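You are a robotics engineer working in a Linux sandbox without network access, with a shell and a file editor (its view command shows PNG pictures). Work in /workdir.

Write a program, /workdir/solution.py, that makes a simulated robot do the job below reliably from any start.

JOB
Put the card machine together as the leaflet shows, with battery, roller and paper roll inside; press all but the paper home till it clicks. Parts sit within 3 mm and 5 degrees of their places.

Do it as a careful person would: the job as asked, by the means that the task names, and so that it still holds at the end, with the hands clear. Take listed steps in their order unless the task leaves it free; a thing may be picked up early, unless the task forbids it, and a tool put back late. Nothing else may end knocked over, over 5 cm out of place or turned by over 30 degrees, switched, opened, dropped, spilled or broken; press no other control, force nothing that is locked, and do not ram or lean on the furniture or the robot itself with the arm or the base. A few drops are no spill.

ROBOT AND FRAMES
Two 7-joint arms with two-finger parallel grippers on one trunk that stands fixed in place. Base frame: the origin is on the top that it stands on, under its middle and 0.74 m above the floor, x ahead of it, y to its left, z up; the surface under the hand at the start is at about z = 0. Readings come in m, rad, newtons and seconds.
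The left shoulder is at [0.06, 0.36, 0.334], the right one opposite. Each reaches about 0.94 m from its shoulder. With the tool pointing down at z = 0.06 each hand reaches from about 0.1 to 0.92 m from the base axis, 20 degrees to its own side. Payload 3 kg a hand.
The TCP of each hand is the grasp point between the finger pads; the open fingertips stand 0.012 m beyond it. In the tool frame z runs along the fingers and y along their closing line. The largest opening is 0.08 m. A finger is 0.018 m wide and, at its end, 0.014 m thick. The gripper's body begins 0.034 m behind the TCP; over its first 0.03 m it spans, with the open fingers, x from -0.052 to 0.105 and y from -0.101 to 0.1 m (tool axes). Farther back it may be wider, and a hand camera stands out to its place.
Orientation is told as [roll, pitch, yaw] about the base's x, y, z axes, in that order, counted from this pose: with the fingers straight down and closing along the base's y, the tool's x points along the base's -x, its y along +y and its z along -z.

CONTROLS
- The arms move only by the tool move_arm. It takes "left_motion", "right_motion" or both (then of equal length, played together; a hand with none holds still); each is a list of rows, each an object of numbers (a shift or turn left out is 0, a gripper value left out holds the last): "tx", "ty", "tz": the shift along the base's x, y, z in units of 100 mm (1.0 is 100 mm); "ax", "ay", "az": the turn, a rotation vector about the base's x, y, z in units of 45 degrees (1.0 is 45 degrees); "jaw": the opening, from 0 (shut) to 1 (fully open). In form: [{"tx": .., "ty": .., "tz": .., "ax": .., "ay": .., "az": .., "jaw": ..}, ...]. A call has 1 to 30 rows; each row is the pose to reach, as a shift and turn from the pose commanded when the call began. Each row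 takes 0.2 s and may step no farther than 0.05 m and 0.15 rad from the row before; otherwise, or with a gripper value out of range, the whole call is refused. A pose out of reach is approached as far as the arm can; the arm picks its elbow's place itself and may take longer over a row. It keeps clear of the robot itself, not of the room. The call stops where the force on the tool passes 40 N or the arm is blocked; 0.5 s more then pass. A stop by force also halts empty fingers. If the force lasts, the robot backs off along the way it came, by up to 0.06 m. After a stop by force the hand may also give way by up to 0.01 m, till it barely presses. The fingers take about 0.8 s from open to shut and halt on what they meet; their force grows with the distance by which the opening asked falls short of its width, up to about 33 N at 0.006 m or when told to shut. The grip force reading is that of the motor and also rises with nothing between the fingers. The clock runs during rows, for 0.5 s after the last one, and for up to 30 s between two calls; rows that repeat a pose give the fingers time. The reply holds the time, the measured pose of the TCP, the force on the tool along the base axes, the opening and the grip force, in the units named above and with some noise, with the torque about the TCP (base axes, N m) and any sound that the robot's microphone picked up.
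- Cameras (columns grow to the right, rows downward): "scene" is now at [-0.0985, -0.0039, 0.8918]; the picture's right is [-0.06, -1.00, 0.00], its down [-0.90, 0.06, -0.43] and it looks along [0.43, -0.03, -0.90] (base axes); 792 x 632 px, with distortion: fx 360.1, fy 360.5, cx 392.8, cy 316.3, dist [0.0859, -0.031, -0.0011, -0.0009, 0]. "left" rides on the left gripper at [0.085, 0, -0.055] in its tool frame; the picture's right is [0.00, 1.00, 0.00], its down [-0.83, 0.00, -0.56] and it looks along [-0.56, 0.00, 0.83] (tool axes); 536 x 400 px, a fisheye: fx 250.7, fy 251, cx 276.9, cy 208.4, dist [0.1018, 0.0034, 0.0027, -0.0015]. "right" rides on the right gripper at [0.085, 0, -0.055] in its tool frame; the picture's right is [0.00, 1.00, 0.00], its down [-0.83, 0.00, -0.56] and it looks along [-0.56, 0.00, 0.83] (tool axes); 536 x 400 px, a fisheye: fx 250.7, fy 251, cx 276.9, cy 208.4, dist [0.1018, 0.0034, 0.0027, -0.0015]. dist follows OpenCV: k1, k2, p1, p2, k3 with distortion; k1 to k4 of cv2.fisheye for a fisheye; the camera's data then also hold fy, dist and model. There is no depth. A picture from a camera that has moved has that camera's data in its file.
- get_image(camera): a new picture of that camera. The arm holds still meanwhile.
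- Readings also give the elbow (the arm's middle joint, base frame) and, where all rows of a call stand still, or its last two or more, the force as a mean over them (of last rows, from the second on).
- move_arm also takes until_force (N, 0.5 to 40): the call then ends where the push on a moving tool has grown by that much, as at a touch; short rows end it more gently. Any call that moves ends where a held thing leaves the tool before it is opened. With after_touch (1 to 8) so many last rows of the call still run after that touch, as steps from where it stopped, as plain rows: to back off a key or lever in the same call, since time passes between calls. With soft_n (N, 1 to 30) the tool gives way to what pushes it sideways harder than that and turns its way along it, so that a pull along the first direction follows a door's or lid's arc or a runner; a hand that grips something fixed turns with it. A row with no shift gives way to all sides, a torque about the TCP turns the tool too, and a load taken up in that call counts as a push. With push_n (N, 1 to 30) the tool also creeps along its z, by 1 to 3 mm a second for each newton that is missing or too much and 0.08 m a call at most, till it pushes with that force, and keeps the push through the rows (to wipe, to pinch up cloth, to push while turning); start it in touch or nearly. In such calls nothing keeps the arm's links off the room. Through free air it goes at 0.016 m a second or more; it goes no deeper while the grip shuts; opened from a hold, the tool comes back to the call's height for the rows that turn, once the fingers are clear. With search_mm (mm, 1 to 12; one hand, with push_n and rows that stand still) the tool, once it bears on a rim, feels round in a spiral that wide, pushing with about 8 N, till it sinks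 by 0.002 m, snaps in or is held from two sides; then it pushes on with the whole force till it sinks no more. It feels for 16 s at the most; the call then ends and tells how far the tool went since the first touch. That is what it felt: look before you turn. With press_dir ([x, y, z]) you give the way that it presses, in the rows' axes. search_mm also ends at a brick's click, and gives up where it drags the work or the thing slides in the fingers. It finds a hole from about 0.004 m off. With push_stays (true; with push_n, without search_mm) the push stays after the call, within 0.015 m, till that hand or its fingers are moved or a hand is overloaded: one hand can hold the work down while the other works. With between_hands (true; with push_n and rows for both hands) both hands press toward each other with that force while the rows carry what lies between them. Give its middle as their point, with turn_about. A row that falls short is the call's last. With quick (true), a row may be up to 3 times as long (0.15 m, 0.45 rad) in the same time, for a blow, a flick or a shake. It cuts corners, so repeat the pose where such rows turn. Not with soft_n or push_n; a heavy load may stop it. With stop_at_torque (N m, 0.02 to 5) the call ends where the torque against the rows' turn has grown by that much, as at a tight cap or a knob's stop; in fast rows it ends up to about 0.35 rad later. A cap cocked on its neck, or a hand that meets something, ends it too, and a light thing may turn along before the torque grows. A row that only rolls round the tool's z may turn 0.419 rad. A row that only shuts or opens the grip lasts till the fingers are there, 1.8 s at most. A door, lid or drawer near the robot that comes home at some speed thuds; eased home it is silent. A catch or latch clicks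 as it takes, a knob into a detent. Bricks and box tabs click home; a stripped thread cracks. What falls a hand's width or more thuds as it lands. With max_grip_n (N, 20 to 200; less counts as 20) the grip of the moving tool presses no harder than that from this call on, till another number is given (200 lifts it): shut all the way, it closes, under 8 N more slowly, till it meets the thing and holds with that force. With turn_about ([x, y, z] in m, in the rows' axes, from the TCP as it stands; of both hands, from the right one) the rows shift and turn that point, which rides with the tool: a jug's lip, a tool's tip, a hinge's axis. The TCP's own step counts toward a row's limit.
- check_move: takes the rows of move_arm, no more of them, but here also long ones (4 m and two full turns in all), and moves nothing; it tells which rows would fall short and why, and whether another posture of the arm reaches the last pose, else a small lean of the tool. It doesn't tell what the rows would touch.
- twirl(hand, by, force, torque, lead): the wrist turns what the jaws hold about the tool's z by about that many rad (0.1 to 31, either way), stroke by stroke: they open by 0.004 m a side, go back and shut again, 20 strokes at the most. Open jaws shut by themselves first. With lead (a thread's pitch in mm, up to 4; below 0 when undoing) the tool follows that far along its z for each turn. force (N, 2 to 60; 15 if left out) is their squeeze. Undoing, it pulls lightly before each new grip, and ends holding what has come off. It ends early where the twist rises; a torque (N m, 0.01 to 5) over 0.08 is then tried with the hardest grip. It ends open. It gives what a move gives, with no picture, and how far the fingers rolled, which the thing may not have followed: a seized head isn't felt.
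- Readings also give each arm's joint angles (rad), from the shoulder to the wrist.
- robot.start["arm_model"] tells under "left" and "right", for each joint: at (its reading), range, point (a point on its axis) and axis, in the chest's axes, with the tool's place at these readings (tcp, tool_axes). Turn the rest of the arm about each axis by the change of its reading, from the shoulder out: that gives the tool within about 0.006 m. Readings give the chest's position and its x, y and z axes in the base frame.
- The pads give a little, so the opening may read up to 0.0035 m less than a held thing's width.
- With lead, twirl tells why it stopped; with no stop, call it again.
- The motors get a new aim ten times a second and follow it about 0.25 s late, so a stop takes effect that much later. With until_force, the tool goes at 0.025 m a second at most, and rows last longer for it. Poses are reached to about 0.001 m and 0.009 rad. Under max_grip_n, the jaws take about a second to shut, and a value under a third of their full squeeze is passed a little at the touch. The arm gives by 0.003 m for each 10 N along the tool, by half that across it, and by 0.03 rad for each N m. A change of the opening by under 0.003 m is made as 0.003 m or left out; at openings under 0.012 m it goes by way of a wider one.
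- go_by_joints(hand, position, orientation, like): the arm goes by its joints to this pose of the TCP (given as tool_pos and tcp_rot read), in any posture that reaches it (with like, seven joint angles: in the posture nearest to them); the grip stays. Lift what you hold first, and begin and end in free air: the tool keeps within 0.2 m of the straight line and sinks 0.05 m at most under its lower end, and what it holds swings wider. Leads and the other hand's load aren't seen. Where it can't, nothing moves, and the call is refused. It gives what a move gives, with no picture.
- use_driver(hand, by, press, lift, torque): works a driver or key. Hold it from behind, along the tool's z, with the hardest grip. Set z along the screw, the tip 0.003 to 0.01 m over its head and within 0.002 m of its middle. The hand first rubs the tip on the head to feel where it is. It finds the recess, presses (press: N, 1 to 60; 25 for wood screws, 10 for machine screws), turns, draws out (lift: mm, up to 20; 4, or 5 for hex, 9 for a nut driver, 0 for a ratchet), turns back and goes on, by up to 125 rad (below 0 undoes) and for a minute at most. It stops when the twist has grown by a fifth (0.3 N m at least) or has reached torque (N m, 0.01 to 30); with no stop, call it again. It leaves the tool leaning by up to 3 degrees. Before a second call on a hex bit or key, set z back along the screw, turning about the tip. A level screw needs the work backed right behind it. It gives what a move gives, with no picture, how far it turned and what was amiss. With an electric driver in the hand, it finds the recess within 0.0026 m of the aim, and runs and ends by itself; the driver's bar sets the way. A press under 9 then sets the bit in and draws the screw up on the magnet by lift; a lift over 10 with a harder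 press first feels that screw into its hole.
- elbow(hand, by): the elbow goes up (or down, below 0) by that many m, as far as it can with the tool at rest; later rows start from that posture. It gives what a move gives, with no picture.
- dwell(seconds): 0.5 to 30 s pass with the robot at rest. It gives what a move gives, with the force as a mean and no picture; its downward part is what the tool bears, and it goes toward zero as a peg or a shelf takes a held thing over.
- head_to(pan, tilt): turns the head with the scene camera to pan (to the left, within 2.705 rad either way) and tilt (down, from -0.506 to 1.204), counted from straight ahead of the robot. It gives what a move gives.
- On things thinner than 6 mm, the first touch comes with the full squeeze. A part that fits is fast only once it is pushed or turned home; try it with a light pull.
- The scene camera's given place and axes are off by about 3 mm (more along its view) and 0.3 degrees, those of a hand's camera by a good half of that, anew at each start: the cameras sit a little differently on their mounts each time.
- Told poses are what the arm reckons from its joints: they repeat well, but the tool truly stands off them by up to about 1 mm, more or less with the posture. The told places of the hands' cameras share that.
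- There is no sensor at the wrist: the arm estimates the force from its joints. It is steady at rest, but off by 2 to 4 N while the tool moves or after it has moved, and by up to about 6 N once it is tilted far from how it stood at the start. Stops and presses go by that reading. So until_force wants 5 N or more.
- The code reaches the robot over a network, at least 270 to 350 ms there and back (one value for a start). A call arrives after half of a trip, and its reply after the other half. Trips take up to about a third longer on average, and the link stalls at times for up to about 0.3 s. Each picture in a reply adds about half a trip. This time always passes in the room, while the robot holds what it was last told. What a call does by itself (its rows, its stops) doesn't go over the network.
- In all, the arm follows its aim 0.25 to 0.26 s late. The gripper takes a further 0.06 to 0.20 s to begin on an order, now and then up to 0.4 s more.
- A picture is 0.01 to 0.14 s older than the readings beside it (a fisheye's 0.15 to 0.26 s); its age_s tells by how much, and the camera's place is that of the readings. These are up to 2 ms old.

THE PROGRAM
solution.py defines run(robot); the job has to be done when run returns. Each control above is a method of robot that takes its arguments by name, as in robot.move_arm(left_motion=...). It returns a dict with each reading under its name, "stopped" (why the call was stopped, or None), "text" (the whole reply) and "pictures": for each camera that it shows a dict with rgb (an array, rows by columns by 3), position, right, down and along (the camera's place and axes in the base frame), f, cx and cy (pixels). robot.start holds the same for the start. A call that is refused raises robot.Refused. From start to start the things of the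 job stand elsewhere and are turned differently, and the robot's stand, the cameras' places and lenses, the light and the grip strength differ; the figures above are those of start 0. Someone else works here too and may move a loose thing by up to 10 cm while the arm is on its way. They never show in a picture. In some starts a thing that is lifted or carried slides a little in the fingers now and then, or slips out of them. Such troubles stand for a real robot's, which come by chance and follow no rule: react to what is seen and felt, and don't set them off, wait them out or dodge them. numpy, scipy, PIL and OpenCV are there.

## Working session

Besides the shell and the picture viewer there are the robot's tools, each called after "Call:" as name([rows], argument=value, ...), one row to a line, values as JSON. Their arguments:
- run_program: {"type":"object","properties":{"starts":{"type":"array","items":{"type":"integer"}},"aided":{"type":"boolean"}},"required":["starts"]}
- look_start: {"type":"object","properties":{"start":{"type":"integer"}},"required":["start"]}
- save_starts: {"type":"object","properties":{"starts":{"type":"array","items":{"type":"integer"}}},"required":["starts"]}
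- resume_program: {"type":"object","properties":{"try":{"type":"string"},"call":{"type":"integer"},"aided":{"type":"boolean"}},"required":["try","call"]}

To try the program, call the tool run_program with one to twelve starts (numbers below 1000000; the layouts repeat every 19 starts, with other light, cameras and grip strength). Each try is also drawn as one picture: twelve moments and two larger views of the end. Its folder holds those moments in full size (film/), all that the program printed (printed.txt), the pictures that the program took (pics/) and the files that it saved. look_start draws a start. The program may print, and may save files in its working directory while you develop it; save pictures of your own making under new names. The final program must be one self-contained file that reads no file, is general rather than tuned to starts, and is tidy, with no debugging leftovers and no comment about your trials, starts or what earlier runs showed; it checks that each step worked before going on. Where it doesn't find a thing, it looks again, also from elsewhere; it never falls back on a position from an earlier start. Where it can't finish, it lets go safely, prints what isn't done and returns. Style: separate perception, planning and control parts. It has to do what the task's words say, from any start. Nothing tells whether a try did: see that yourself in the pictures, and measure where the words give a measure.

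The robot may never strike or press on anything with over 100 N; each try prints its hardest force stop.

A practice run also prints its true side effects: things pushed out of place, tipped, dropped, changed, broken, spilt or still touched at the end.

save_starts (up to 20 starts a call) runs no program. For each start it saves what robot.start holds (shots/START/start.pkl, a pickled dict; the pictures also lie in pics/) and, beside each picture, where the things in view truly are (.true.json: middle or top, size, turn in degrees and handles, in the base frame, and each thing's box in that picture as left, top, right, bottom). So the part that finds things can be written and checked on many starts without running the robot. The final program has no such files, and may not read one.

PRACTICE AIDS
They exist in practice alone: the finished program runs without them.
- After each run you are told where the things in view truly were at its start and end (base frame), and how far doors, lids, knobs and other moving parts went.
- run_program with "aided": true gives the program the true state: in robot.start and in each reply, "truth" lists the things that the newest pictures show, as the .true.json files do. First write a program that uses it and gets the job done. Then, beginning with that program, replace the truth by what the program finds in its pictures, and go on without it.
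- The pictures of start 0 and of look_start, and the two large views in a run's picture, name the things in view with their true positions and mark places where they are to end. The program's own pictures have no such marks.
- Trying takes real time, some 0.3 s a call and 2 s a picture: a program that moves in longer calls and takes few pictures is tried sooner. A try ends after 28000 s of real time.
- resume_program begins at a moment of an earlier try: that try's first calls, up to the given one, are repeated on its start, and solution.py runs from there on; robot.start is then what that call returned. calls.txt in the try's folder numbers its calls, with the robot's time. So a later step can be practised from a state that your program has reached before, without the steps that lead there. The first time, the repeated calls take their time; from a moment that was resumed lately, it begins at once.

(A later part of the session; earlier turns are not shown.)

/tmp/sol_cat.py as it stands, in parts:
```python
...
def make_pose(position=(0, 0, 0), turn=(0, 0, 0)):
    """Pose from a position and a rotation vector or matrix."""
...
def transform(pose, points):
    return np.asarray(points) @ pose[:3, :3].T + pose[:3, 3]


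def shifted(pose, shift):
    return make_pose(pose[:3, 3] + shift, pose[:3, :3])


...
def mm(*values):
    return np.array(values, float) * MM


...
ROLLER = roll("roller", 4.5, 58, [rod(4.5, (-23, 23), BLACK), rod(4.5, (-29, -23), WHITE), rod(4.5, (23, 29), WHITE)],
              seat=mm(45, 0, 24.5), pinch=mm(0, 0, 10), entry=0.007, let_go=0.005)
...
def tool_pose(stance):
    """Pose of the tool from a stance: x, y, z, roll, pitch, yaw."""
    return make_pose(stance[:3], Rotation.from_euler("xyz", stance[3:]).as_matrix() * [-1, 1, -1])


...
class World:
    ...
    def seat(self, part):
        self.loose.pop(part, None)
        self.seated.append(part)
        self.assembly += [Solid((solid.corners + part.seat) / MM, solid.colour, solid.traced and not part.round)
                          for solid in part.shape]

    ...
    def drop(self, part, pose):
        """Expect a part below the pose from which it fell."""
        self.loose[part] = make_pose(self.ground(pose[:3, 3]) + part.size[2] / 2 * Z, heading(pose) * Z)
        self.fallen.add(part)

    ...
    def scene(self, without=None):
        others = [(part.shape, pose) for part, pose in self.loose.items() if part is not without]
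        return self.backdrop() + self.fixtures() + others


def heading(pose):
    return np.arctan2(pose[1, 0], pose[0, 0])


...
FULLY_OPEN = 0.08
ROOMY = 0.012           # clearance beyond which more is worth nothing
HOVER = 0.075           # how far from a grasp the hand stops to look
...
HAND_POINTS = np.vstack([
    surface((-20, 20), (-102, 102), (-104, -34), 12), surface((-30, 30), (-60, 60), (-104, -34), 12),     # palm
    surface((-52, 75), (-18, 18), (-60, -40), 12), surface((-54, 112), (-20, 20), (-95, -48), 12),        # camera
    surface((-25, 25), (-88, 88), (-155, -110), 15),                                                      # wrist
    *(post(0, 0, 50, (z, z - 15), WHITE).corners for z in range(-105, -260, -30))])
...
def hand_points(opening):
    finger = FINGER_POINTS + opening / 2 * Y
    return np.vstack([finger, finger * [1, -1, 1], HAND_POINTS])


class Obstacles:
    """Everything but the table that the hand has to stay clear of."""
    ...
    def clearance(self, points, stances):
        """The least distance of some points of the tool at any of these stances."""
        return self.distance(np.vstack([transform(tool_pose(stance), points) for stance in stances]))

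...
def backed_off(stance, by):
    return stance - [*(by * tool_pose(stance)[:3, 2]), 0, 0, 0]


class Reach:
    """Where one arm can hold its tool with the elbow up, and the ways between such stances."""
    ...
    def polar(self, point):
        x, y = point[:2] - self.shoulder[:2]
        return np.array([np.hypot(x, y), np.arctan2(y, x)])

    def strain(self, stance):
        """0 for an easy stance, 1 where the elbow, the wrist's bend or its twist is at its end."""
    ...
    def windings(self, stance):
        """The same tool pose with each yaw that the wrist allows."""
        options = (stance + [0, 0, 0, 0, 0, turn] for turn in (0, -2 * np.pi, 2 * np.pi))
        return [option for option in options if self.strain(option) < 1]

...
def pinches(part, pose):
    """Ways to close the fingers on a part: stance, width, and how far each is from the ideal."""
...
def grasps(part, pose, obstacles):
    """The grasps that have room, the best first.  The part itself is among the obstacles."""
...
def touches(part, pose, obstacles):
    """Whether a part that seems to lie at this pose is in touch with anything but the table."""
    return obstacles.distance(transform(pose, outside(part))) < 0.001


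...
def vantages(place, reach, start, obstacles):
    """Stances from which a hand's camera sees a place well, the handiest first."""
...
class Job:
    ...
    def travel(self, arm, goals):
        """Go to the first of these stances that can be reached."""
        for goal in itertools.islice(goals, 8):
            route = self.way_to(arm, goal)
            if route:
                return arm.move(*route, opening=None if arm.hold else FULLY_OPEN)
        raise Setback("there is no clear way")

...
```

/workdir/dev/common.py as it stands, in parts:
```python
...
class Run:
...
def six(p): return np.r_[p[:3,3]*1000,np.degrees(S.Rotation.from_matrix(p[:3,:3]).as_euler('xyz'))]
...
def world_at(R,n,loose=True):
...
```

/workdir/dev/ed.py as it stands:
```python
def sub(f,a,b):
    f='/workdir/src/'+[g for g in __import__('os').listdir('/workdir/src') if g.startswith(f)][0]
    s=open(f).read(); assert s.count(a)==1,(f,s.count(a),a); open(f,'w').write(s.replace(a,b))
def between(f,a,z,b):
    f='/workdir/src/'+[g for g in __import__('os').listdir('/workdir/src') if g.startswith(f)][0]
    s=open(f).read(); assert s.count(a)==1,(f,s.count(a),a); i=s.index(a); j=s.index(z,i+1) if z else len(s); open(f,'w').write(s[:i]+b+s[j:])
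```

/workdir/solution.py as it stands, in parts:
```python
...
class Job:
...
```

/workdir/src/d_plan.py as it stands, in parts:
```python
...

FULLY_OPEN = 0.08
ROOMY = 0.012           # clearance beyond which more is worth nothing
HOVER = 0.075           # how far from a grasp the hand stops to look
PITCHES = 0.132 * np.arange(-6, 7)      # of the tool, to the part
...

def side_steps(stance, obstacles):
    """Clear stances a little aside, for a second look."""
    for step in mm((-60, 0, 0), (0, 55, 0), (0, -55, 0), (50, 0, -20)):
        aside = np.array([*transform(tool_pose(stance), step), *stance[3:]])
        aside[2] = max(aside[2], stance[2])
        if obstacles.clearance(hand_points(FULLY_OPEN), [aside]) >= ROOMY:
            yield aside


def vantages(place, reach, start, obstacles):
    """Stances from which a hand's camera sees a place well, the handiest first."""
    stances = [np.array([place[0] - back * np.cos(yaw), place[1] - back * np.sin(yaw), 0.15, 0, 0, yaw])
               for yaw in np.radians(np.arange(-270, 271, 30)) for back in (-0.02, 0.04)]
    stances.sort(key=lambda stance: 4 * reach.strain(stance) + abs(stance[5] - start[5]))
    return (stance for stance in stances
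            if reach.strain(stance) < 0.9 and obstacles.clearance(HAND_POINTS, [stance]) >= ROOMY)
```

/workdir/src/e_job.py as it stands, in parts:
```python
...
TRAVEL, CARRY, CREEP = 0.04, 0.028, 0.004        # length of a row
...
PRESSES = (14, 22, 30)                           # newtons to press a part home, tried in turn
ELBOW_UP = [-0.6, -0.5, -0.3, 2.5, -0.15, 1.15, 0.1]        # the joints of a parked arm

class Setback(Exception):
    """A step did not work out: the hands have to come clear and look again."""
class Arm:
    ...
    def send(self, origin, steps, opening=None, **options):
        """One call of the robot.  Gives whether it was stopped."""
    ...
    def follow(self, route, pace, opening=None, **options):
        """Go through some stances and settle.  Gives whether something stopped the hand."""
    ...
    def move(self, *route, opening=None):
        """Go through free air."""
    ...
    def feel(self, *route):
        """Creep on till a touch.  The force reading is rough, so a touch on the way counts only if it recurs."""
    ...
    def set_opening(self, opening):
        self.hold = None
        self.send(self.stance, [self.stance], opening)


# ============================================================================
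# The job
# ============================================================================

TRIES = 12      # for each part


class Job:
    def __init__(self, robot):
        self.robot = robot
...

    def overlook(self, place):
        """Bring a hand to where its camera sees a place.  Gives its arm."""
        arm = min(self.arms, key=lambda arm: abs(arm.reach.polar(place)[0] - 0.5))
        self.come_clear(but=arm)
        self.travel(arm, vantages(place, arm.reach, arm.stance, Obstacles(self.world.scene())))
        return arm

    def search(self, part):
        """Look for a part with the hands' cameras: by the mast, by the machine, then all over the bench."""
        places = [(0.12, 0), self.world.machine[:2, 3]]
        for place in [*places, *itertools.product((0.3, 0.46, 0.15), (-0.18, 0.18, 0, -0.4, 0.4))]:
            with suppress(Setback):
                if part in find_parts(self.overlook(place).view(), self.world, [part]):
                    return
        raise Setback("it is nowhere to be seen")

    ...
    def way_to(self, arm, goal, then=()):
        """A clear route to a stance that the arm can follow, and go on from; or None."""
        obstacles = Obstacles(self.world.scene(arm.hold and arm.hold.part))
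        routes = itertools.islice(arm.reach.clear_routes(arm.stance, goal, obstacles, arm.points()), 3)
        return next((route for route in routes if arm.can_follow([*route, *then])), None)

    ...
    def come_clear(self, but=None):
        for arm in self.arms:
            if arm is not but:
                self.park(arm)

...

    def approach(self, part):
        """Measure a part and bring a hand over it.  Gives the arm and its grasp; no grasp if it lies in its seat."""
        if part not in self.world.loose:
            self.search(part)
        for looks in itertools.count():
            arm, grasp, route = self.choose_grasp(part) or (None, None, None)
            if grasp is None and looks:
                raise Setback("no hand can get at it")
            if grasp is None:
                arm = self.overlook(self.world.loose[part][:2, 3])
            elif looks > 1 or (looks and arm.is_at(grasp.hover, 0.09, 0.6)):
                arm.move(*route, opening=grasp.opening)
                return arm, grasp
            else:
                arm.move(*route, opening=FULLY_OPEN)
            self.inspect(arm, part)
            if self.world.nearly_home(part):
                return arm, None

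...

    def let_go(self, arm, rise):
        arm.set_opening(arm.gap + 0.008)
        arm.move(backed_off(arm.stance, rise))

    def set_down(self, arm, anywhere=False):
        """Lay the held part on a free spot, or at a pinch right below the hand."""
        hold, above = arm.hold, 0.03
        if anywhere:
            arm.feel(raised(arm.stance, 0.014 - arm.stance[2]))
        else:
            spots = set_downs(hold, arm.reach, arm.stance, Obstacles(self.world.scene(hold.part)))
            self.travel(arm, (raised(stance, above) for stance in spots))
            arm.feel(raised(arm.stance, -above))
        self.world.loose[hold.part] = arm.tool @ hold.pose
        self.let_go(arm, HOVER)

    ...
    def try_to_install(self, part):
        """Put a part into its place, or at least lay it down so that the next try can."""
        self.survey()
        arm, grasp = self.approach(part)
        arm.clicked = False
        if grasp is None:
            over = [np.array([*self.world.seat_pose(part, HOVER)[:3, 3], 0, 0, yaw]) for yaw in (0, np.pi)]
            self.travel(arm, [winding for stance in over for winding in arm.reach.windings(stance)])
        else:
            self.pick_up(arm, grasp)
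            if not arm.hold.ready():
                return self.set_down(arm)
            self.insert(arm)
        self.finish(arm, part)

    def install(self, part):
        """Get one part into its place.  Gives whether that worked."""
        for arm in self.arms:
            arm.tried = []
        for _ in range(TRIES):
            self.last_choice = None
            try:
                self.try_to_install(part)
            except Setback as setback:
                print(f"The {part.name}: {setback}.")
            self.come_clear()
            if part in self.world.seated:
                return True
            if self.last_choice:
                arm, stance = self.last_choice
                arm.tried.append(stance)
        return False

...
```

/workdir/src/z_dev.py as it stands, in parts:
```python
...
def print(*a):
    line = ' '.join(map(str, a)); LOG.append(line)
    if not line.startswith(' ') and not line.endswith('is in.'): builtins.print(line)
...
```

```bash
cd /workdir/dev && cat > t_49.py <<'E'
from common import *
from sol import *
R=Run('014_start49'); w=world_at(R,225); print(six(w.leaflet))
st=R.log[0][2]; RE={h:Reach(st['arm_model'][h],st['chest position']) for h in('left','right')}
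part=ROLLER; w.loose[part]=make_pose([.4634,.1807,.0045],np.radians(37.4)*Z)
names=['leaflet','machine','rest']+[p.name[:5] for p in w.loose]+['m0','m1','bracket','pole']+['foot','shoulder']*2
ob=Obstacles(w.scene()); G=grasps(part,w.loose[part],ob); print(len(G))
for g in G[:10]: print(g.stance*[1e3,1e3,1e3,57.3,57.3,57.3],round(g.cost,1),[round(RE[h].strain(g.stance),2) for h in RE],[len(RE[h].windings(g.stance)) for h in RE])
th=ob.things; L=[]
for stance,width,cost in pinches(part,w.loose[part]):
    r=[]
    for t in th: ob.things=[t]; r.append(ob.clearance(hand_points(min(width+.008,.08)),[backed_off(stance,b) for b in (0,.02,.045,HOVER)]))
    L.append((min(r),stance,width,cost,{n:round(x*1e3,1) for n,x in zip(names,r) if x<.0035}))
L.sort(key=lambda l:-l[0]); print(part.name,len(L))
for l in L[:7]: print(l[1]*[1e3,1e3,1e3,57.3,57.3,57.3],round(l[2],3),round(l[3],1),{k:float(v) for k,v in l[4].items()})
E
python t_49.py; grep -c check ../runs/014_start49/dev.txt
```

```text
[491.01  55.81   0.01  -0.     0.     0.12]
0
roller 178
[ 458.04  176.6    16.28    0.     45.38 -142.61] 0.058 8.7 {'leaflet': -3.1}
[ 459.83  177.97   16.28    0.     45.38 -142.61] 0.058 6.7 {'leaflet': -4.6}
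[ 459.83  177.97   16.46   -0.     37.82 -142.61] 0.058 6.7 {'leaflet': -5.2}
[ 459.83  177.97   16.37    0.     30.25 -142.61] 0.058 6.5 {'leaflet': -5.6}
[459.83 177.97  16.37   0.   -30.25  37.4 ] 0.058 6.5 {'leaflet': -5.6}
[ 461.61  179.33   16.28    0.     45.38 -142.61] 0.058 6.0 {'leaflet': -6.2}
[ 461.61  179.33   16.46   -0.     37.82 -142.61] 0.058 5.5 {'leaflet': -6.8}
0
```

```bash
cd /workdir/dev && cat > e1.py <<'E'
from ed import *
sub('e','''        self.send(self.stance, [self.stance], opening)

''','''        self.send(self.stance, [self.stance], opening)

    def let_go(self, rise):
        """Open the fingers a little and draw back.  A jolt halts them, so they may need telling again."""
        opening = min(self.gap + 0.008, FULLY_OPEN)
        for _ in range(5):
            self.set_opening(opening)
            if self.gap > opening - 0.003:
                return self.move(backed_off(self.stance, rise))
        raise Setback("the fingers would not open")

''')
between('e','    def let_go(self, arm, rise):','    def set_down','')
import re
f='/workdir/src/e_job.py'; s=open(f).read(); s=s.replace('self.let_go(arm, ','arm.let_go('); open(f,'w').write(s)
sub('e','''        arm.clicked = False
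        if grasp is None:''','''        if grasp is None:''')
sub('e','''            arm.tried = []
        for _ in range(TRIES):''','''            arm.tried, arm.clicked = [], False
        for _ in range(TRIES):''')
sub('e','''                print(f"The {part.name}: {setback}.")
''','''                print(f"The {part.name}: {setback}.")
                if part.clicks and any(arm.clicked for arm in self.arms):
                    self.world.seat(part)
''')
sub('e','''            if grasp is None and looks:
                raise Setback("no hand can get at it")
''','''            if grasp is None and looks:
                self.drag_out(part)
                raise Setback("it lay where no hand could grip it")
''')
sub('e','''    def approach(self, part):''','''    def drag_out(self, part):
        """Draw a part into the open with the shut fingertips on its top."""
        pose, scene = self.world.loose[part], self.world.scene(part)
        for shift, arm in itertools.product(ways_out(part, pose, scene), self.nearest_arms(pose[:2, 3])):
            for start in itertools.islice(fingertip_holds(part, pose, shift, arm.reach, Obstacles(scene)), 3):
                self.come_clear(but=arm)
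                end = start + [*shift, 0, 0, 0]
                route = self.way_to(arm, backed_off(start, HOVER), [start, end])
                if route:
                    arm.move(*route, opening=0)
                    arm.feel(start)
                    arm.send(arm.stance, 3 * [arm.stance], **DRAGGING)
                    arm.follow([arm.stance + end - start], CREEP, **DRAGGING)
                    return self.world.drop(part, shifted(pose, shift))

    def approach(self, part):''')
sub('e','''    def overlook(self, place):
        """Bring a hand to where its camera sees a place.  Gives its arm."""
        arm = min(self.arms, key=lambda arm: abs(arm.reach.polar(place)[0] - 0.5))
''','''    def nearest_arms(self, place):
        """Both arms, first the one that reaches a place more easily."""
        return sorted(self.arms, key=lambda arm: abs(arm.reach.polar(place)[0] - 0.5))

    def overlook(self, place):
        """Bring a hand to where its camera sees a place.  Gives its arm."""
        arm = self.nearest_arms(place)[0]
''')
sub('e','''ELBOW_UP =''','''DRAGGING = {"push_n": 8, "press_dir": [0, 0, -1]}
ELBOW_UP =''')
sub('d','''def side_steps(''','''def ways_out(part, pose, scene):
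    """Shifts over the table that bring a part to where it can be gripped, the best first."""
    others, rated = Obstacles(scene), []
    for angle in np.arange(8) * np.pi / 4:
        shift = transform(make_pose(turn=(heading(pose) + angle) * Z), 0.05 * X)
        if not any(touches(part, shifted(pose, share * shift), others) for share in (0.3, 0.6, 1)):
            moved = shifted(pose, shift)
            rolling = 10 * part.round * abs(np.cos(angle))
            rated += [(grasp.cost + rolling, shift)
                      for grasp in grasps(part, moved, Obstacles(scene + [(part.shape, moved)]))[:1]]
    return [shift for _, shift in sorted(rated, key=lambda option: option[0])]


def fingertip_holds(part, pose, shift, reach, obstacles):
    """Stances with the shut fingertips on a part's top that have room for a shift, the most upright first."""
    top = transform(pose, part.corners)[:, 2].max()
    for pitch, yaw in itertools.product((0, -0.3, 0.3, -0.6, 0.6), sorted(range(-270, 271, 15), key=abs)):
        angles = [0, pitch, np.radians(yaw)]
        tip = transform(tool_pose([0, 0, 0, *angles]), mm(-9 * np.sign(pitch), 0, 12))
        stance = np.array([*np.append(pose[:2, 3], top) - tip, *angles])
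        way = [backed_off(stance, HOVER), backed_off(stance, HOVER / 2), stance, stance + [*shift, 0, 0, 0]]
        if max(map(reach.strain, way)) < 0.8 and obstacles.clearance(hand_points(0), way) > 0.003:
            yield stance


def side_steps(''')
E
python e1.py; grep -ho "'heard': '[^']*'" ../runs/01*/dev.txt | sort | uniq -c
cat >> t_49.py <<'E'
import time; t=time.time()
W=ways_out(part,w.loose[part],w.scene(part)); print(np.array(W),time.time()-t)
for h in RE:
    for s in itertools.islice(fingertip_holds(part,w.loose[part],W[0],RE[h],Obstacles(w.scene(part))),4): print(h,s*[1e3,1e3,1e3,57.3,57.3,57.3],transform(tool_pose(s),hand_points(0))[:,2].min())
E
python t_49.py | tail -14; ls /tmp/bad*
```

```text
      1 'heard': 'pop'
    235 'heard': 'snap'
      3 'heard': 'thud'
[ 461.61  179.33   16.28    0.     45.38 -142.61] 0.058 6.0 {'leaflet': -6.2}
[ 461.61  179.33   16.46   -0.     37.82 -142.61] 0.058 5.5 {'leaflet': -6.8}
[[-0.03  0.04  0.  ]
 [-0.05  0.01  0.  ]
 [-0.04 -0.03  0.  ]
 [-0.01 -0.05  0.  ]] 2.3351690769195557
left [463.4 180.7  21.    0.    0.    0. ] 0.008800000000000002
left [468.45 180.7   23.12   0.   -17.19   0.  ] 0.008808932702174881
left [468.28 179.39  23.12   0.   -17.19 -15.  ] 0.008808932702174881
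left [468.28 182.01  23.12   0.   -17.19  15.  ] 0.008808932702174881
right [463.4 180.7  21.    0.    0.    0. ] 0.008800000000000002
right [468.45 180.7   23.12   0.   -17.19   0.  ] 0.008808932702174881
right [468.28 179.39  23.12   0.   -17.19 -15.  ] 0.008808932702174881
right [468.28 182.01  23.12   0.   -17.19  15.  ] 0.008808932702174881ls: cannot access '/tmp/bad*': No such file or directory
```

```bash
cd /workdir && grep -H -B3 -A3 "'pop'" runs/01*/dev.txt | cut -c1-220; cat > src/x_drag.py <<'E'


# ---- practice drill: drag every part once (not part of the final program) ----
plain_choose, plain_drag, DRAGGED = Job.choose_grasp, Job.drag_out, set()
def drill_drag(job, part):
    DRAGGED.add(part); before = job.world.loose[part].copy()
    plain_drag(job, part)
    print('  DRAG', part.name, six(before), '->', six(job.world.loose[part])[:2])
Job.choose_grasp = lambda job, part: plain_choose(job, part) if part in DRAGGED else None
Job.drag_out = drill_drag
E
cat > build.sh <<'E'
#!/bin/sh
cd /workdir
case "$1" in
final) cat src/[a-e]_*.py > solution.py;;
drill) cat src/[a-e]_*.py src/y_drill.py src/z_dev.py > solution.py;;
drag) cat src/[a-e]_*.py src/x_drag.py src/z_dev.py > solution.py;;
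*) cat src/[a-e]_*.py src/z_dev.py > solution.py;;
esac
python -c "import solution" && wc -l solution.py; rm -rf __pycache__
E
./build.sh drag
```

```text
runs/014_start42/dev.txt-  #332 tumbled [ 560.3    7.    34.1  179.8   28.9 -177. ] tilt 151 0.81 312 ([0.561, 0.007, 0.034], 3.0, 151)
runs/014_start42/dev.txt-  #333 grasp privacy shield right [534.06  37.93  50.25   0.19  16.43   3.2 ] open 0.012 cost 38.4 legs 3 ([0.561, 0.007, 0.034], 3.0, 151)
runs/014_start42/dev.txt-  #338 hold [ 27.48 -32.07  -7.81 179.97  47.82 179.94] 0.83
runs/014_start42/dev.txt:  #340 t914.2 right {} [0.4862, -0.2697, 0.0706] [0.004, -0.628, 1.859] F [-1.1, 4.0, 1.3] gap 0.0022 None {'heard': 'pop'}
runs/014_start42/dev.txt-  #349 found 
runs/014_start42/dev.txt-  #350 grasp privacy shield right [ 547.82 -269.65   78.81   -0.06  -45.44  -65.22] open 0.020 cost 7.9 legs 3 ([0.535, -0.328, 0.022], 109.0, 0)
runs/014_start42/dev.txt-  #352 found 
1820 solution.py
```

Call:
run_program(starts=[11,2,37,13], aided=true)

```text
start 11: the program ran to its end; ended at 297 s after 103 calls; force stops 0; side effects: none; picture: runs/015_start11/film.png
truly, at the start (base frame, m): thermal paper roll middle [0.183, -0.256, 0.015], turned -14.0 degrees; card machine battery middle [0.087, -0.019, 0.006], turned 149.0 degrees; card machine keypad middle [0.089, 0.214, 0.011], turned -63.0 degrees; card machine screen middle [0.367, 0.134, 0.01], turned -20.0 degrees; printer roller middle [0.109, 0.023, 0.004], turned -173.0 degrees; printer cover middle [0.373, -0.289, 0.02], turned 48.0 degrees; privacy shield middle [0.416, -0.143, 0.022], turned 19.0 degrees; leaflet middle [0.581, 0.057, 0.133], turned -90.0 degrees
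truly, at the end (base frame, m): thermal paper roll middle [0.183, -0.256, 0.015], turned -14.0 degrees; card machine battery middle [0.215, 0.001, 0.026], turned -90.0 degrees; card machine keypad middle [0.089, 0.214, 0.011], turned -63.0 degrees; card machine screen middle [0.367, 0.134, 0.01], turned -20.0 degrees; printer roller middle [0.109, 0.023, 0.004], turned -173.0 degrees; printer cover middle [0.373, -0.289, 0.02], turned 48.0 degrees; privacy shield middle [0.416, -0.143, 0.022], turned 19.0 degrees
The battery: it lay where no hand could grip it.
The keypad: there is no clear way.
The keypad: there is no clear way.
The keypad: there is no clear way.
The keypad: there is no clear way.
The keypad: there is no clear way.
The keypad: there is no clear way.
The keypad: there is no clear way.
The keypad: there is no clear way.
The keypad: there is no clear way.
The keypad: there is no clear way.
The keypad: there is no clear way.
The keypad: there is no clear way.
Not done: keypad, screen, roller, paper roll, printer cover, privacy shield.
cpu 119 calls 103

start 2: the program ran to its end; ended at 276 s after 91 calls; force stops 0; side effects: none; picture: runs/015_start2/film.png
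truly, at the start (base frame, m): thermal paper roll middle [0.462, 0.023, 0.015], turned 136.0 degrees; card machine battery middle [0.248, 0.262, 0.006], turned 53.0 degrees; card machine keypad middle [0.286, 0.445, 0.011], turned -140.0 degrees; card machine screen middle [0.371, 0.275, 0.01], turned 44.0 degrees; printer roller middle [0.466, -0.082, 0.004], turned -152.0 degrees; printer cover middle [0.411, -0.206, 0.02], turned -93.0 degrees; privacy shield middle [0.269, -0.181, 0.022], turned -172.0 degrees; leaflet middle [0.653, 0.061, 0.133], turned -90.0 degrees; card machine body middle [0.321, 0.1, 0.017], turned -90.0 degrees
truly, at the end (base frame, m): thermal paper roll middle [0.462, 0.023, 0.015], turned 136.0 degrees; card machine battery middle [0.265, 0.1, 0.026], turned -90.0 degrees; card machine keypad middle [0.286, 0.445, 0.011], turned -140.0 degrees; card machine screen middle [0.371, 0.275, 0.01], turned 44.0 degrees; printer roller middle [0.466, -0.082, 0.004], turned -152.0 degrees; printer cover middle [0.411, -0.206, 0.02], turned -93.0 degrees; privacy shield middle [0.269, -0.181, 0.022], turned -172.0 degrees
The battery: it lay where no hand could grip it.
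The keypad: there is no clear way.
The keypad: there is no clear way.
The keypad: there is no clear way.
The keypad: there is no clear way.
The keypad: there is no clear way.
The keypad: there is no clear way.
The keypad: there is no clear way.
The keypad: there is no clear way.
The keypad: there is no clear way.
The keypad: there is no clear way.
The keypad: there is no clear way.
The keypad: there is no clear way.
Not done: keypad, screen, roller, paper roll, printer cover, privacy shield.
cpu 115 calls 91

start 37: the program ran to its end; ended at 1132 s after 392 calls; force stops 2, the hardest at 86 N; side effects: none; picture: runs/015_start37/film.png
truly, at the start (base frame, m): thermal paper roll middle [0.398, -0.121, 0.015], turned 39.0 degrees; card machine battery middle [0.1, -0.035, 0.006], turned 90.0 degrees; card machine keypad middle [0.336, 0.329, 0.011], turned 64.0 degrees; card machine screen middle [0.383, 0.215, 0.01], turned 51.0 degrees; printer roller middle [0.421, -0.02, 0.004], turned 14.0 degrees; printer cover middle [0.398, -0.303, 0.02], turned -114.0 degrees; privacy shield middle [0.204, -0.24, 0.022], turned 10.0 degrees; leaflet middle [0.599, 0.074, 0.133], turned -88.0 degrees
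truly, at the end (base frame, m): card machine keypad middle [0.216, 0.051, 0.027], turned -90.0 degrees; card machine screen middle [0.279, 0.051, 0.026], turned -90.0 degrees; printer cover middle [0.335, 0.051, 0.036], turned -90.0 degrees; privacy shield middle [0.22, 0.051, 0.038], turned -90.0 degrees
The battery: it lay where no hand could grip it.
The keypad: it lay where no hand could grip it.
The screen: it lay where no hand could grip it.
The roller: it lay where no hand could grip it.
The paper roll: it lay where no hand could grip it.
The paper roll: it slipped out of the fingers.
The paper roll: it slipped out of the fingers.
The printer cover: it lay where no hand could grip it.
The privacy shield: it lay where no hand could grip it.
The card machine is together.
cpu 452 calls 392

start 13: the program ran to its end; ended at 1139 s after 381 calls; force stops 4, the hardest at 49 N; side effects: none; picture: runs/015_start13/film.png
truly, at the start (base frame, m): thermal paper roll middle [0.299, 0.256, 0.015], turned -122.0 degrees; card machine battery middle [0.13, 0.123, 0.006], turned 110.0 degrees; card machine keypad middle [0.49, 0.08, 0.011], turned -55.0 degrees; card machine screen middle [0.207, 0.229, 0.01], turned -80.0 degrees; printer roller middle [0.313, -0.184, 0.004], turned 78.0 degrees; printer cover middle [0.131, -0.189, 0.02], turned -158.0 degrees; privacy shield middle [0.54, -0.177, 0.022], turned -50.0 degrees; leaflet middle [0.666, 0.115, 0.133], turned -92.0 degrees
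truly, at the end (base frame, m): card machine keypad middle [0.265, 0.051, 0.027], turned -90.0 degrees; card machine screen middle [0.328, 0.05, 0.026], turned -90.0 degrees; printer cover middle [0.384, 0.05, 0.036], turned -90.0 degrees; privacy shield middle [0.269, 0.051, 0.038], turned -90.0 degrees
The battery: it lay where no hand could grip it.
The battery: it slipped out of the fingers.
The keypad: it lay where no hand could grip it.
The screen: it lay where no hand could grip it.
The roller: it lay where no hand could grip it.
The paper roll: it lay where no hand could grip it.
The printer cover: it lay where no hand could grip it.
The privacy shield: it lay where no hand could grip it.
The card machine is together.
cpu 435 calls 381
```

```bash
cd /workdir && for r in 37 13 11; do echo == $r; grep -E -B3 -A6 "DRAG " runs/015_start$r/dev.txt | grep -E "DRAG|press_dir|tumbled|limit" | sed -e "s/'push_n': 8, 'press_dir': \[0, 0, -1\]/D/" -e 's/the force on the tool passed its//' | cut -c1-200; done
```

```text
== 37
  #46 t129.8 left {D} [0.0989, -0.0343, 0.0273] [0.002, -0.6, 2.353] F [-0.9, 0.7, 8.8] gap 0.0 None 
  #47 t133.6 left {D} [0.134, -0.0694, 0.027] [0.002, -0.6, 2.353] F [-0.4, 0.6, 8.6] gap 0.0 None 
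  DRAG battery [ 99.18 -33.96   5.99  -0.    -0.   179.91] -> [134.48 -69.37]
  #60 tumbled [134.2 -70.1   6.2   1.1  -2.6 179.8] tilt 3 0.99 279 ([0.135, -0.071, 0.006], -180.0, 0)
  #93 t282.7 left {D} [0.3305, 0.3264, 0.0354] [0.003, -0.3, -2.618] F [-0.2, -0.6, 7.9] gap 0.0 None 
  #94 t286.4 left {D} [0.2864, 0.3481, 0.0357] [0.003, -0.299, -2.618] F [1.7, -1.0, 7.9] gap 0.0 None 
  DRAG keypad [334.86 328.95  10.13  -0.    -0.   154.07] -> [289.89 350.82]
  #107 tumbled [292.7 350.5  10.2   0.    0.  154.1] tilt 0 0.91 1150.8 ([0.293, 0.35, 0.011], 154.0, 0)
  #141 t451.4 left {D} [0.3821, 0.215, 0.0317] [0.0, -0.003, -0.002] F [-1.8, 1.6, 8.7] gap 0.0 None 
  #142 t455.4 left {D} [0.3328, 0.2091, 0.0317] [0.0, -0.002, -0.002] F [0.2, 0.9, 4.1] gap 0.0099 stopped in row 15 (left hand):  limit at 40 N (the readings are from after the stop); the commanded p
  DRAG screen [381.82 214.69  10.09   0.    -0.   141.47] -> [332.14 209.05]
  #154 tumbled [334.  210.9  10.1  -0.    0.  141.3] tilt 0 0.97 645.6 ([0.334, 0.211, 0.01], 141.0, 0)
  #184 t574.2 right {D} [0.4201, -0.0188, 0.0211] [0.002, -0.002, 0.002] F [-3.9, -4.8, 9.5] gap 0.0 None 
  #185 t578.0 right {D} [0.3753, -0.0302, 0.0208] [0.007, -0.009, 0.0] F [8.0, -0.6, 8.4] gap 0.0 None 
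  DRAG roller [420.62 -18.81   4.5    0.    -0.   104.57] -> [372.23 -31.39]
  #197 tumbled [389.8 -26.1   4.5  -0.    0.  104.5] tilt 0 0.93 207.6 ([0.39, -0.026, 0.004], 104.0, 0)
  #232 t693.9 right {D} [0.3982, -0.1215, 0.0425] [0.002, 0.0, 0.002] F [-1.5, -2.2, 9.2] gap 0.0 None 
  #233 t697.7 right {D} [0.3601, -0.1515, 0.0419] [0.004, -0.002, 0.002] F [-0.3, -0.4, 11.4] gap 0.0 None 
  DRAG paper roll [ 397.82 -120.88   15.01    0.      0.    128.79] -> [ 358.84 -152.21]
  #245 tumbled [ 358.1 -149.8   15.     0.     0.   128.9] tilt 0 0.94 271.2 ([0.358, -0.15, 0.015], 129.0, 7)
  #311 t887.7 right {D} [0.3995, -0.302, 0.0524] [-0.002, 0.0, 0.002] F [0.2, -2.1, 10.1] gap 0.0 None 
  #312 t888.8 right {D} [0.3993, -0.3021, 0.0525] [0.0, 0.002, 0.002] F [-2.2, -0.5, 1.1] gap 0.0 stopped in row 2 (right hand):  limit at 86 N (the readings are from after the stop); the commanded po
  DRAG printer cover [ 398.36 -302.     20.      0.      0.    -23.53] -> [ 444.21 -321.95]
  #323 tumbled [ 399.8 -302.3   20.     0.     0.   -23.4] tilt 0 0.9 487.2 ([0.4, -0.303, 0.02], -23.0, 0)
  #355 t1023.7 left {D} [0.2033, -0.2438, 0.0535] [0.0, -0.297, -1.573] F [0.9, -0.1, 1.7] gap 0.0 None 
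  #356 t1027.5 left {D} [0.2324, -0.2028, 0.0358] [0.0, -0.297, -1.573] F [0.6, 0.3, 2.7] gap 0.0 None 
  DRAG privacy shield [ 203.56 -238.84   21.99   -0.     -0.     99.72] -> [ 232.44 -198.02]
  #369 tumbled [ 218.4 -215.8   22.     0.    -0.    87.5] tilt 0 0.94 483.59999999999997 ([0.219, -0.217, 0.022], 88.0, 0)
== 13
  #42 t127.6 right {D} [0.1303, 0.1238, 0.0243] [0.002, 0.0, 0.0] F [1.0, -4.4, 8.8] gap 0.0 None 
  #43 t131.6 right {D} [0.0861, 0.1446, 0.0244] [0.002, -0.002, 0.0] F [4.1, -1.5, 7.7] gap 0.0 None 
  DRAG battery [ 130.71  123.48    5.99    0.     -0.   -159.29] -> [ 85.13 144.05]
  #57 tumbled [  85.8  144.4    6.    -0.    -0.  -159.3] tilt 0 0.9 255.6 ([0.085, 0.144, 0.006], -159.0, 0)
  #112 t337.7 left {D} [0.4903, 0.0787, 0.034] [0.002, 0.0, 0.005] F [-0.8, -0.4, 8.3] gap 0.0 None 
  #113 t341.7 left {D} [0.4627, 0.1175, 0.0342] [-0.002, -0.002, 0.005] F [0.6, -0.6, 0.0] gap 0.0 stopped in row 15 (left hand):  limit at 40 N (the readings are from after the stop); the commanded p
  DRAG keypad [489.49  78.86  10.13   0.     0.    34.9 ] -> [460.89 119.86]
  #125 tumbled [463.3 118.7  10.2   0.   -0.   35. ] tilt 0 0.94 1156.8 ([0.463, 0.118, 0.011], 35.0, 0)
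  #156 t497.4 right {D} [0.2075, 0.2339, 0.0344] [0.003, -0.298, 1.565] F [1.9, -3.3, 7.9] gap 0.0 None 
  #157 t501.3 right {D} [0.2159, 0.1862, 0.0345] [0.003, -0.302, 1.566] F [0.5, 1.7, 8.6] gap 0.0 None 
  DRAG screen [206.75 228.88  10.1   -0.    -0.     9.83] -> [215.29 179.61]
  #171 tumbled [215.4 179.7  10.1  -0.    0.    8.9] tilt 0 0.99 657.6 ([0.215, 0.18, 0.01], 9.0, 0)
  #204 t629.1 left {D} [0.3124, -0.1843, 0.0211] [0.0, -0.004, 0.0] F [1.9, 0.3, 9.0] gap 0.0 None 
  #205 t631.4 left {D} [0.3069, -0.2054, 0.0213] [0.003, 0.0, -0.002] F [2.0, -1.7, 0.7] gap 0.0005 stopped in row 8 (left hand):  limit at 49 N (the readings are from after the stop); the commanded p
  DRAG roller [ 312.41 -183.94    4.5     0.     -0.    167.71] -> [ 301.77 -232.79]
  #218 tumbled [ 310.7 -193.6    4.5    0.    -0.   -12.1] tilt 0 0.9 194.4 ([0.312, -0.193, 0.004], 168.0, 0)
  #254 t752.9 right {D} [0.2989, 0.256, 0.0424] [0.0, -0.005, 0.002] F [0.4, -2.3, 9.3] gap 0.0 None 
  #255 t756.8 right {D} [0.2733, 0.2142, 0.0422] [0.002, -0.005, 0.0] F [3.7, 1.3, 8.5] gap 0.0 None 
  DRAG paper roll [298.47 256.    15.    -0.    -0.   148.67] -> [272.47 213.29]
  #269 tumbled [274.2 212.5  15.   -0.   -0.  148.5] tilt 0 0.92 228.0 ([0.274, 0.212, 0.015], -32.0, 7)
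  #300 t885.4 left {D} [0.1331, -0.1942, 0.0545] [0.002, -0.302, -1.049] F [0.9, 0.1, 8.5] gap 0.0 None 
  #301 t889.3 left {D} [0.1527, -0.1485, 0.0545] [0.002, -0.302, -1.051] F [0.7, -2.9, 7.1] gap 0.0 None 
  DRAG printer cover [ 130.96 -189.47   20.      0.      0.    -68.1 ] -> [ 150.58 -143.48]
  #302 t890.3 left {} [0.1526, -0.1486, 0.0547] [0.002, -0.302, -1.051] F [0.1, -2.0, 0.8] gap 0.0032 stopped in row 1 (left hand):  limit at 40 N (the readings are from after the stop); the commanded
  #314 tumbled [ 150.5 -146.3   20.     0.     0.   -68.1] tilt 0 0.86 410.4 ([0.151, -0.146, 0.02], -68.0, 0)
  #346 t1033.7 right {D} [0.5402, -0.1766, 0.047] [0.0, -0.002, -0.002] F [2.0, -1.3, -1.0] gap 0.0 None 
  #347 t1037.6 right {D} [0.4928, -0.1732, 0.0126] [0.0, -0.007, -0.002] F [6.5, -2.6, 8.5] gap 0.0 None 
  DRAG privacy shield [ 540.36 -176.82   22.      0.     -0.     40.67] -> [ 490.5  -173.05]
  #359 tumbled [ 528.1 -165.9   22.    -0.    -0.    31. ] tilt 0 0.95 543.6 ([0.528, -0.166, 0.022], 31.0, 0)
== 11
  #40 tumbled [  87.3  -18.2    6.     0.    -0.  -121.1] tilt 0 0.77 66.0 ([0.087, -0.019, 0.006], -121.0, 0)
  DRAG battery [  87.25  -18.24    6.      0.     -0.   -121.13] -> [ 87.25 -18.24]
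```

```bash
cd /workdir/dev && cat > e2.py <<'E'
from ed import *
sub('e','arm.move(*route, opening=0)','arm.move(*route, opening=AJAR)')
sub('d','obstacles.clearance(hand_points(0), way)','obstacles.clearance(hand_points(AJAR), way)')
sub('d','''FULLY_OPEN = 0.08
''','''FULLY_OPEN = 0.08
AJAR = 0.004            # opening at which the fingertips press on things
''')
between('e','''        arm = self.nearest_arms(place)[0]''','    def search','''        for arm in self.nearest_arms(place):
            self.come_clear(but=arm)
            with suppress(Setback):
                self.travel(arm, vantages(place, arm.reach, arm.stance, Obstacles(self.world.scene())))
                return arm
        raise Setback("no hand can come near it")

''')
between('d','''    stances = [np.array([place[0] - back''',None,'''    for backs in ((-0.02, 0.04), (0.08, 0.12)):
        stances = [np.array([place[0] - back * np.cos(yaw), place[1] - back * np.sin(yaw), 0.15, 0, 0, yaw])
                   for yaw in np.radians(np.arange(-270, 271, 30)) for back in backs]
        stances.sort(key=lambda stance: 4 * reach.strain(stance) + abs(stance[5] - start[5]))
        yield from [stance for stance in stances
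                    if reach.strain(stance) < 0.9 and obstacles.clearance(HAND_POINTS, [stance]) >= ROOMY][:5]
''')
E
python e2.py; cd ..; ./build.sh drag
```

```text
1822 solution.py
```

Call:
run_program(starts=[11,2,37,13,7,15], aided=true)

```text
start 11: the program ran to its end; ended at 1295 s after 414 calls; force stops 1, the hardest at 63 N; side effects: none; picture: runs/016_start11/film.png
truly, at the start (base frame, m): thermal paper roll middle [0.183, -0.256, 0.015], turned -14.0 degrees; card machine battery middle [0.087, -0.019, 0.006], turned 149.0 degrees; card machine keypad middle [0.089, 0.214, 0.011], turned -63.0 degrees; card machine screen middle [0.367, 0.134, 0.01], turned -20.0 degrees; printer roller middle [0.109, 0.023, 0.004], turned -173.0 degrees; printer cover middle [0.373, -0.289, 0.02], turned 48.0 degrees; privacy shield middle [0.416, -0.143, 0.022], turned 19.0 degrees; leaflet middle [0.581, 0.057, 0.133], turned -90.0 degrees
truly, at the end (base frame, m): card machine keypad middle [0.216, 0.001, 0.027], turned -90.0 degrees; card machine screen middle [0.279, 0.0, 0.026], turned -90.0 degrees; printer cover middle [0.335, 0.0, 0.036], turned -90.0 degrees; privacy shield middle [0.22, 0.001, 0.038], turned -90.0 degrees
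The battery: it lay where no hand could grip it.
The keypad: it lay where no hand could grip it.
The screen: it lay where no hand could grip it.
The roller: it lay where no hand could grip it.
The paper roll: it lay where no hand could grip it.
The printer cover: it lay where no hand could grip it.
The privacy shield: it lay where no hand could grip it.
The card machine is together.
cpu 514 calls 414

start 2: the program ran to its end; ended at 1109 s after 400 calls; force stops 2, the hardest at 54 N; side effects: none; picture: runs/016_start2/film.png
truly, at the start (base frame, m): thermal paper roll middle [0.462, 0.023, 0.015], turned 136.0 degrees; card machine battery middle [0.248, 0.262, 0.006], turned 53.0 degrees; card machine keypad middle [0.286, 0.445, 0.011], turned -140.0 degrees; card machine screen middle [0.371, 0.275, 0.01], turned 44.0 degrees; printer roller middle [0.466, -0.082, 0.004], turned -152.0 degrees; printer cover middle [0.411, -0.206, 0.02], turned -93.0 degrees; privacy shield middle [0.269, -0.181, 0.022], turned -172.0 degrees; leaflet middle [0.653, 0.061, 0.133], turned -90.0 degrees; card machine body middle [0.321, 0.1, 0.017], turned -90.0 degrees
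truly, at the end (base frame, m): card machine keypad middle [0.265, 0.1, 0.027], turned -90.0 degrees; card machine screen middle [0.328, 0.1, 0.026], turned -90.0 degrees; printer cover middle [0.384, 0.1, 0.036], turned -90.0 degrees; privacy shield middle [0.269, 0.1, 0.038], turned -90.0 degrees
The battery: it lay where no hand could grip it.
The keypad: it lay where no hand could grip it.
The screen: it lay where no hand could grip it.
The roller: it lay where no hand could grip it.
The paper roll: it lay where no hand could grip it.
The printer cover: it lay where no hand could grip it.
The privacy shield: it lay where no hand could grip it.
The card machine is together.
cpu 513 calls 400

start 37: the program ran to its end; ended at 1083 s after 352 calls; force stops 2, the hardest at 40 N; side effects: none; picture: runs/016_start37/film.png
truly, at the start (base frame, m): thermal paper roll middle [0.398, -0.121, 0.015], turned 39.0 degrees; card machine battery middle [0.1, -0.035, 0.006], turned 90.0 degrees; card machine keypad middle [0.336, 0.329, 0.011], turned 64.0 degrees; card machine screen middle [0.383, 0.215, 0.01], turned 51.0 degrees; printer roller middle [0.421, -0.02, 0.004], turned 14.0 degrees; printer cover middle [0.398, -0.303, 0.02], turned -114.0 degrees; privacy shield middle [0.204, -0.24, 0.022], turned 10.0 degrees; leaflet middle [0.599, 0.074, 0.133], turned -88.0 degrees
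truly, at the end (base frame, m): card machine keypad middle [0.216, 0.05, 0.027], turned -90.0 degrees; card machine screen middle [0.279, 0.05, 0.026], turned -90.0 degrees; printer cover middle [0.335, 0.05, 0.036], turned -90.0 degrees; privacy shield middle [0.22, 0.05, 0.038], turned -90.0 degrees
The battery: it lay where no hand could grip it.
The keypad: it lay where no hand could grip it.
The screen: it lay where no hand could grip it.
The roller: it lay where no hand could grip it.
The paper roll: it lay where no hand could grip it.
The printer cover: it lay where no hand could grip it.
The privacy shield: it lay where no hand could grip it.
The card machine is together.
cpu 486 calls 352

start 13: the program ran to its end; ended at 1423 s after 442 calls; force stops 2, the hardest at 40 N; side effects: none; picture: runs/016_start13/film.png
truly, at the start (base frame, m): thermal paper roll middle [0.299, 0.256, 0.015], turned -122.0 degrees; card machine battery middle [0.13, 0.123, 0.006], turned 110.0 degrees; card machine keypad middle [0.49, 0.08, 0.011], turned -55.0 degrees; card machine screen middle [0.207, 0.229, 0.01], turned -80.0 degrees; printer roller middle [0.313, -0.184, 0.004], turned 78.0 degrees; printer cover middle [0.131, -0.189, 0.02], turned -158.0 degrees; privacy shield middle [0.54, -0.177, 0.022], turned -50.0 degrees; leaflet middle [0.666, 0.115, 0.133], turned -92.0 degrees
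truly, at the end (base frame, m): card machine keypad middle [0.266, 0.05, 0.027], turned -90.0 degrees; card machine screen middle [0.329, 0.05, 0.026], turned -90.0 degrees; printer cover middle [0.385, 0.05, 0.036], turned -90.0 degrees; privacy shield middle [0.27, 0.05, 0.038], turned -90.0 degrees
The battery: it lay where no hand could grip it.
The keypad: it lay where no hand could grip it.
The screen: it lay where no hand could grip it.
The roller: it lay where no hand could grip it.
The paper roll: it lay where no hand could grip it.
The printer cover: it lay where no hand could grip it.
The privacy shield: it lay where no hand could grip it.
The privacy shield: it slipped out of the fingers.
The privacy shield: it slipped out of the fingers.
The card machine is together.
cpu 611 calls 442

start 7: the program ran to its end; ended at 1348 s after 440 calls; force stops 0; side effects: none; picture: runs/016_start7/film.png
truly, at the start (base frame, m): thermal paper roll middle [0.351, 0.186, 0.015], turned -63.0 degrees; card machine battery middle [0.163, 0.192, 0.006], turned 134.0 degrees; card machine keypad middle [0.265, 0.266, 0.011], turned 97.0 degrees; card machine screen middle [0.499, 0.208, 0.01], turned 17.0 degrees; printer roller middle [0.262, 0.134, 0.008], turned -86.0 degrees; printer cover middle [0.156, -0.06, 0.02], turned 100.0 degrees; privacy shield middle [0.138, -0.184, 0.022], turned -49.0 degrees; leaflet middle [0.663, -0.05, 0.133], turned -89.0 degrees; card machine body middle [0.321, 0.05, 0.017], turned -90.0 degrees
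truly, at the end (base frame, m): card machine keypad middle [0.265, 0.05, 0.027], turned -90.0 degrees; card machine screen middle [0.328, 0.05, 0.026], turned -90.0 degrees; printer cover middle [0.384, 0.05, 0.036], turned -90.0 degrees; privacy shield middle [0.269, 0.05, 0.038], turned -90.0 degrees
The battery: it lay where no hand could grip it.
The battery: it slipped out of the fingers.
The keypad: it lay where no hand could grip it.
The screen: it lay where no hand could grip it.
The roller: it lay where no hand could grip it.
The paper roll: it lay where no hand could grip it.
The printer cover: it lay where no hand could grip it.
The printer cover: it slipped out of the fingers.
The privacy shield: it lay where no hand could grip it.
The privacy shield: it slipped out of the fingers.
The card machine is together.
cpu 583 calls 440

start 15: the program ran to its end; ended at 1070 s after 357 calls; force stops 2, the hardest at 81 N; side effects: none; picture: runs/016_start15/film.png
truly, at the start (base frame, m): thermal paper roll middle [0.21, -0.297, 0.015], turned 86.0 degrees; card machine battery middle [0.125, -0.052, 0.006], turned -143.0 degrees; card machine keypad middle [0.256, 0.206, 0.011], turned 110.0 degrees; card machine screen middle [0.403, 0.236, 0.01], turned 72.0 degrees; printer roller middle [0.439, -0.148, 0.004], turned -153.0 degrees; printer cover middle [0.254, -0.188, 0.02], turned -79.0 degrees; privacy shield middle [0.452, -0.225, 0.022], turned 36.0 degrees; leaflet middle [0.613, 0.114, 0.133], turned -99.0 degrees; card machine body middle [0.321, 0.05, 0.017], turned -90.0 degrees
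truly, at the end (base frame, m): card machine keypad middle [0.265, 0.05, 0.027], turned -90.0 degrees; card machine screen middle [0.328, 0.05, 0.026], turned -90.0 degrees; printer cover middle [0.384, 0.05, 0.036], turned -90.0 degrees; privacy shield middle [0.269, 0.05, 0.038], turned -90.0 degrees
The battery: it lay where no hand could grip it.
The keypad: it lay where no hand could grip it.
The screen: it lay where no hand could grip it.
The roller: it lay where no hand could grip it.
The paper roll: it lay where no hand could grip it.
The printer cover: it lay where no hand could grip it.
The privacy shield: it lay where no hand could grip it.
The card machine is together.
cpu 470 calls 357
```

```bash
cd /workdir && for r in 11 2 37 13 15; do echo == $r; grep -E -A1 "limit" runs/016_start$r/dev.txt | sed -e "s/'push_n': 8, 'press_dir': \[0, 0, -1\]/D/" -e 's/the force on the tool passed its//' | cut -c1-170; done; cd dev; python - <<'E'
from common import *
R=Run('016_start15')
for n,(name,kw,rep) in enumerate(R.log):
    if rep and rep.get('stopped') and 'limit' in rep['stopped']:
        print(n,rep['text'][:1500]); break
E
```

```text
== 11
  #300 t894.9 right {D} [0.3676, -0.2864, 0.0551] [-0.003, -0.3, 2.094] F [-1.1, 1.3, 0.6] gap 0.0038 stopped in row 2 (right hand):  limit at 63 N (the readings are from
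  DRAG printer cover [ 373.51 -289.72   19.99    0.      0.    138.28] -> [ 323.59 -292.58]
== 2
  #283 t757.8 left {D} [0.4627, 0.0212, 0.042] [0.0, -0.002, 0.002] F [-0.4, -1.2, 2.1] gap 0.004 stopped in row 3 (left hand):  limit at 40 N (the readings are from afte
  DRAG paper roll [461.7   22.64  15.    -0.     0.    46.26] -> [497.83 -11.93]
--
  #323 t876.3 right {D} [0.4116, -0.2055, 0.0523] [0.0, 0.0, -0.002] F [1.3, 2.0, 0.8] gap 0.005 stopped in row 2 (right hand):  limit at 54 N (the readings are from afte
  DRAG printer cover [ 411.18 -205.61   20.01    0.      0.01   -3.33] -> [ 461.09 -208.52]
== 37
  #91 t284.8 left {'until_force': 9} [0.3324, 0.3245, 0.0355] [0.002, -0.302, -2.095] F [-0.2, 0.9, 3.1] gap 0.0045 stopped in row 21 (left hand):  limit at 40 N (the rea
  #92 t286.2 left {D} [0.3326, 0.3246, 0.0354] [0.002, -0.302, -2.095] F [-1.8, 0.0, 10.0] gap 0.0045 None 
--
  #266 t803.4 right {D} [0.393, -0.2875, 0.0526] [0.003, -0.001, 0.002] F [1.2, -0.3, -2.4] gap 0.0036 stopped in row 6 (right hand):  limit at 40 N (the readings are fro
  DRAG printer cover [ 398.22 -302.17   20.      0.      0.01  -23.42] -> [ 379.83 -255.67]
== 13
  #89 t281.3 left {D} [0.4897, 0.0792, 0.0342] [0.0, -0.003, 0.005] F [0.7, 0.9, 1.2] gap 0.0045 stopped in row 2 (left hand):  limit at 40 N (the readings are from after
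  DRAG keypad [489.37  79.14  10.14   0.     0.    34.88] -> [460.78 120.16]
--
  #182 t579.2 left {D} [0.3078, -0.2077, 0.0215] [-0.001, 0.0, -0.005] F [1.3, 0.3, 1.7] gap 0.004 stopped in row 8 (left hand):  limit at 40 N (the readings are from aft
  DRAG roller [ 312.55 -184.46    4.5     0.     -0.    167.59] -> [ 301.8 -233.3]
== 15
  #47 t141.0 left {D} [0.124, -0.0596, 0.0126] [-0.004, 0.0, -3.138] F [0.9, -0.2, -0.1] gap 0.0041 stopped in row 4 (left hand):  limit at 81 N (the readings are from af
  DRAG battery [124.71 -52.53   5.99  -0.    -0.   -52.86] -> [ 117.87 -102.06]
--
  #274 t820.6 left {'until_force': 9} [0.2537, -0.1881, 0.0526] [-0.003, -0.003, 0.002] F [0.4, -1.7, -0.6] gap 0.0035 stopped in row 21 (left hand):  limit at 40 N (the 
  #275 t822.0 left {D} [0.2542, -0.1893, 0.0525] [-0.007, -0.005, 0.002] F [-0.9, -1.0, 7.8] gap 0.0037 None 
47 t: 141.0
left_tool_pos: [0.124, -0.0596, 0.0126]
left_tcp_rot: [-0.004, 0.0, -3.138]
left_contact_force: [0.9, -0.2, -0.1]
left_ft_torque: [0.11, 0.08, 0.01]
left_finger_gap: 0.0041
left_finger_force: 0.0
left_joint angles: [0.548, 0.588, 0.672, 2.485, -1.124, 0.394, -0.913]
left_elbow: [0.229, 0.1969, 0.561]
right_tool_pos: [0.3001, -0.6703, 0.3599]
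right_tcp_rot: [0.004, 0.0, -0.899]
right_contact_force: [-1.0, -1.1, -0.1]
right_ft_torque: [-0.06, 0.18, 0.05]
right_finger_gap: 0.08
right_finger_force: 0.1
right_joint angles: [-0.599, -0.524, -0.281, 2.498, -0.148, 1.154, 0.115]
right_elbow: [-0.0269, -0.329, 0.6472]
left joints allow a turn about the tool's z of: [1.571, -0.524]
chest position: [0.0002, 0.0001, 0.334]
chest axes: [[1.0, 0.0, 0.0], [0.0, 1.0, 0.0], [0.0, 0.0, 1.0]]
head pan, tilt: [-0.082, 1.087]
stops so far: 1, the hardest at 81 N
stopped in row 4 (left hand): the force on the tool passed its limit at 81 N (the readings are from after the stop); the commanded pose is now the measured one
```

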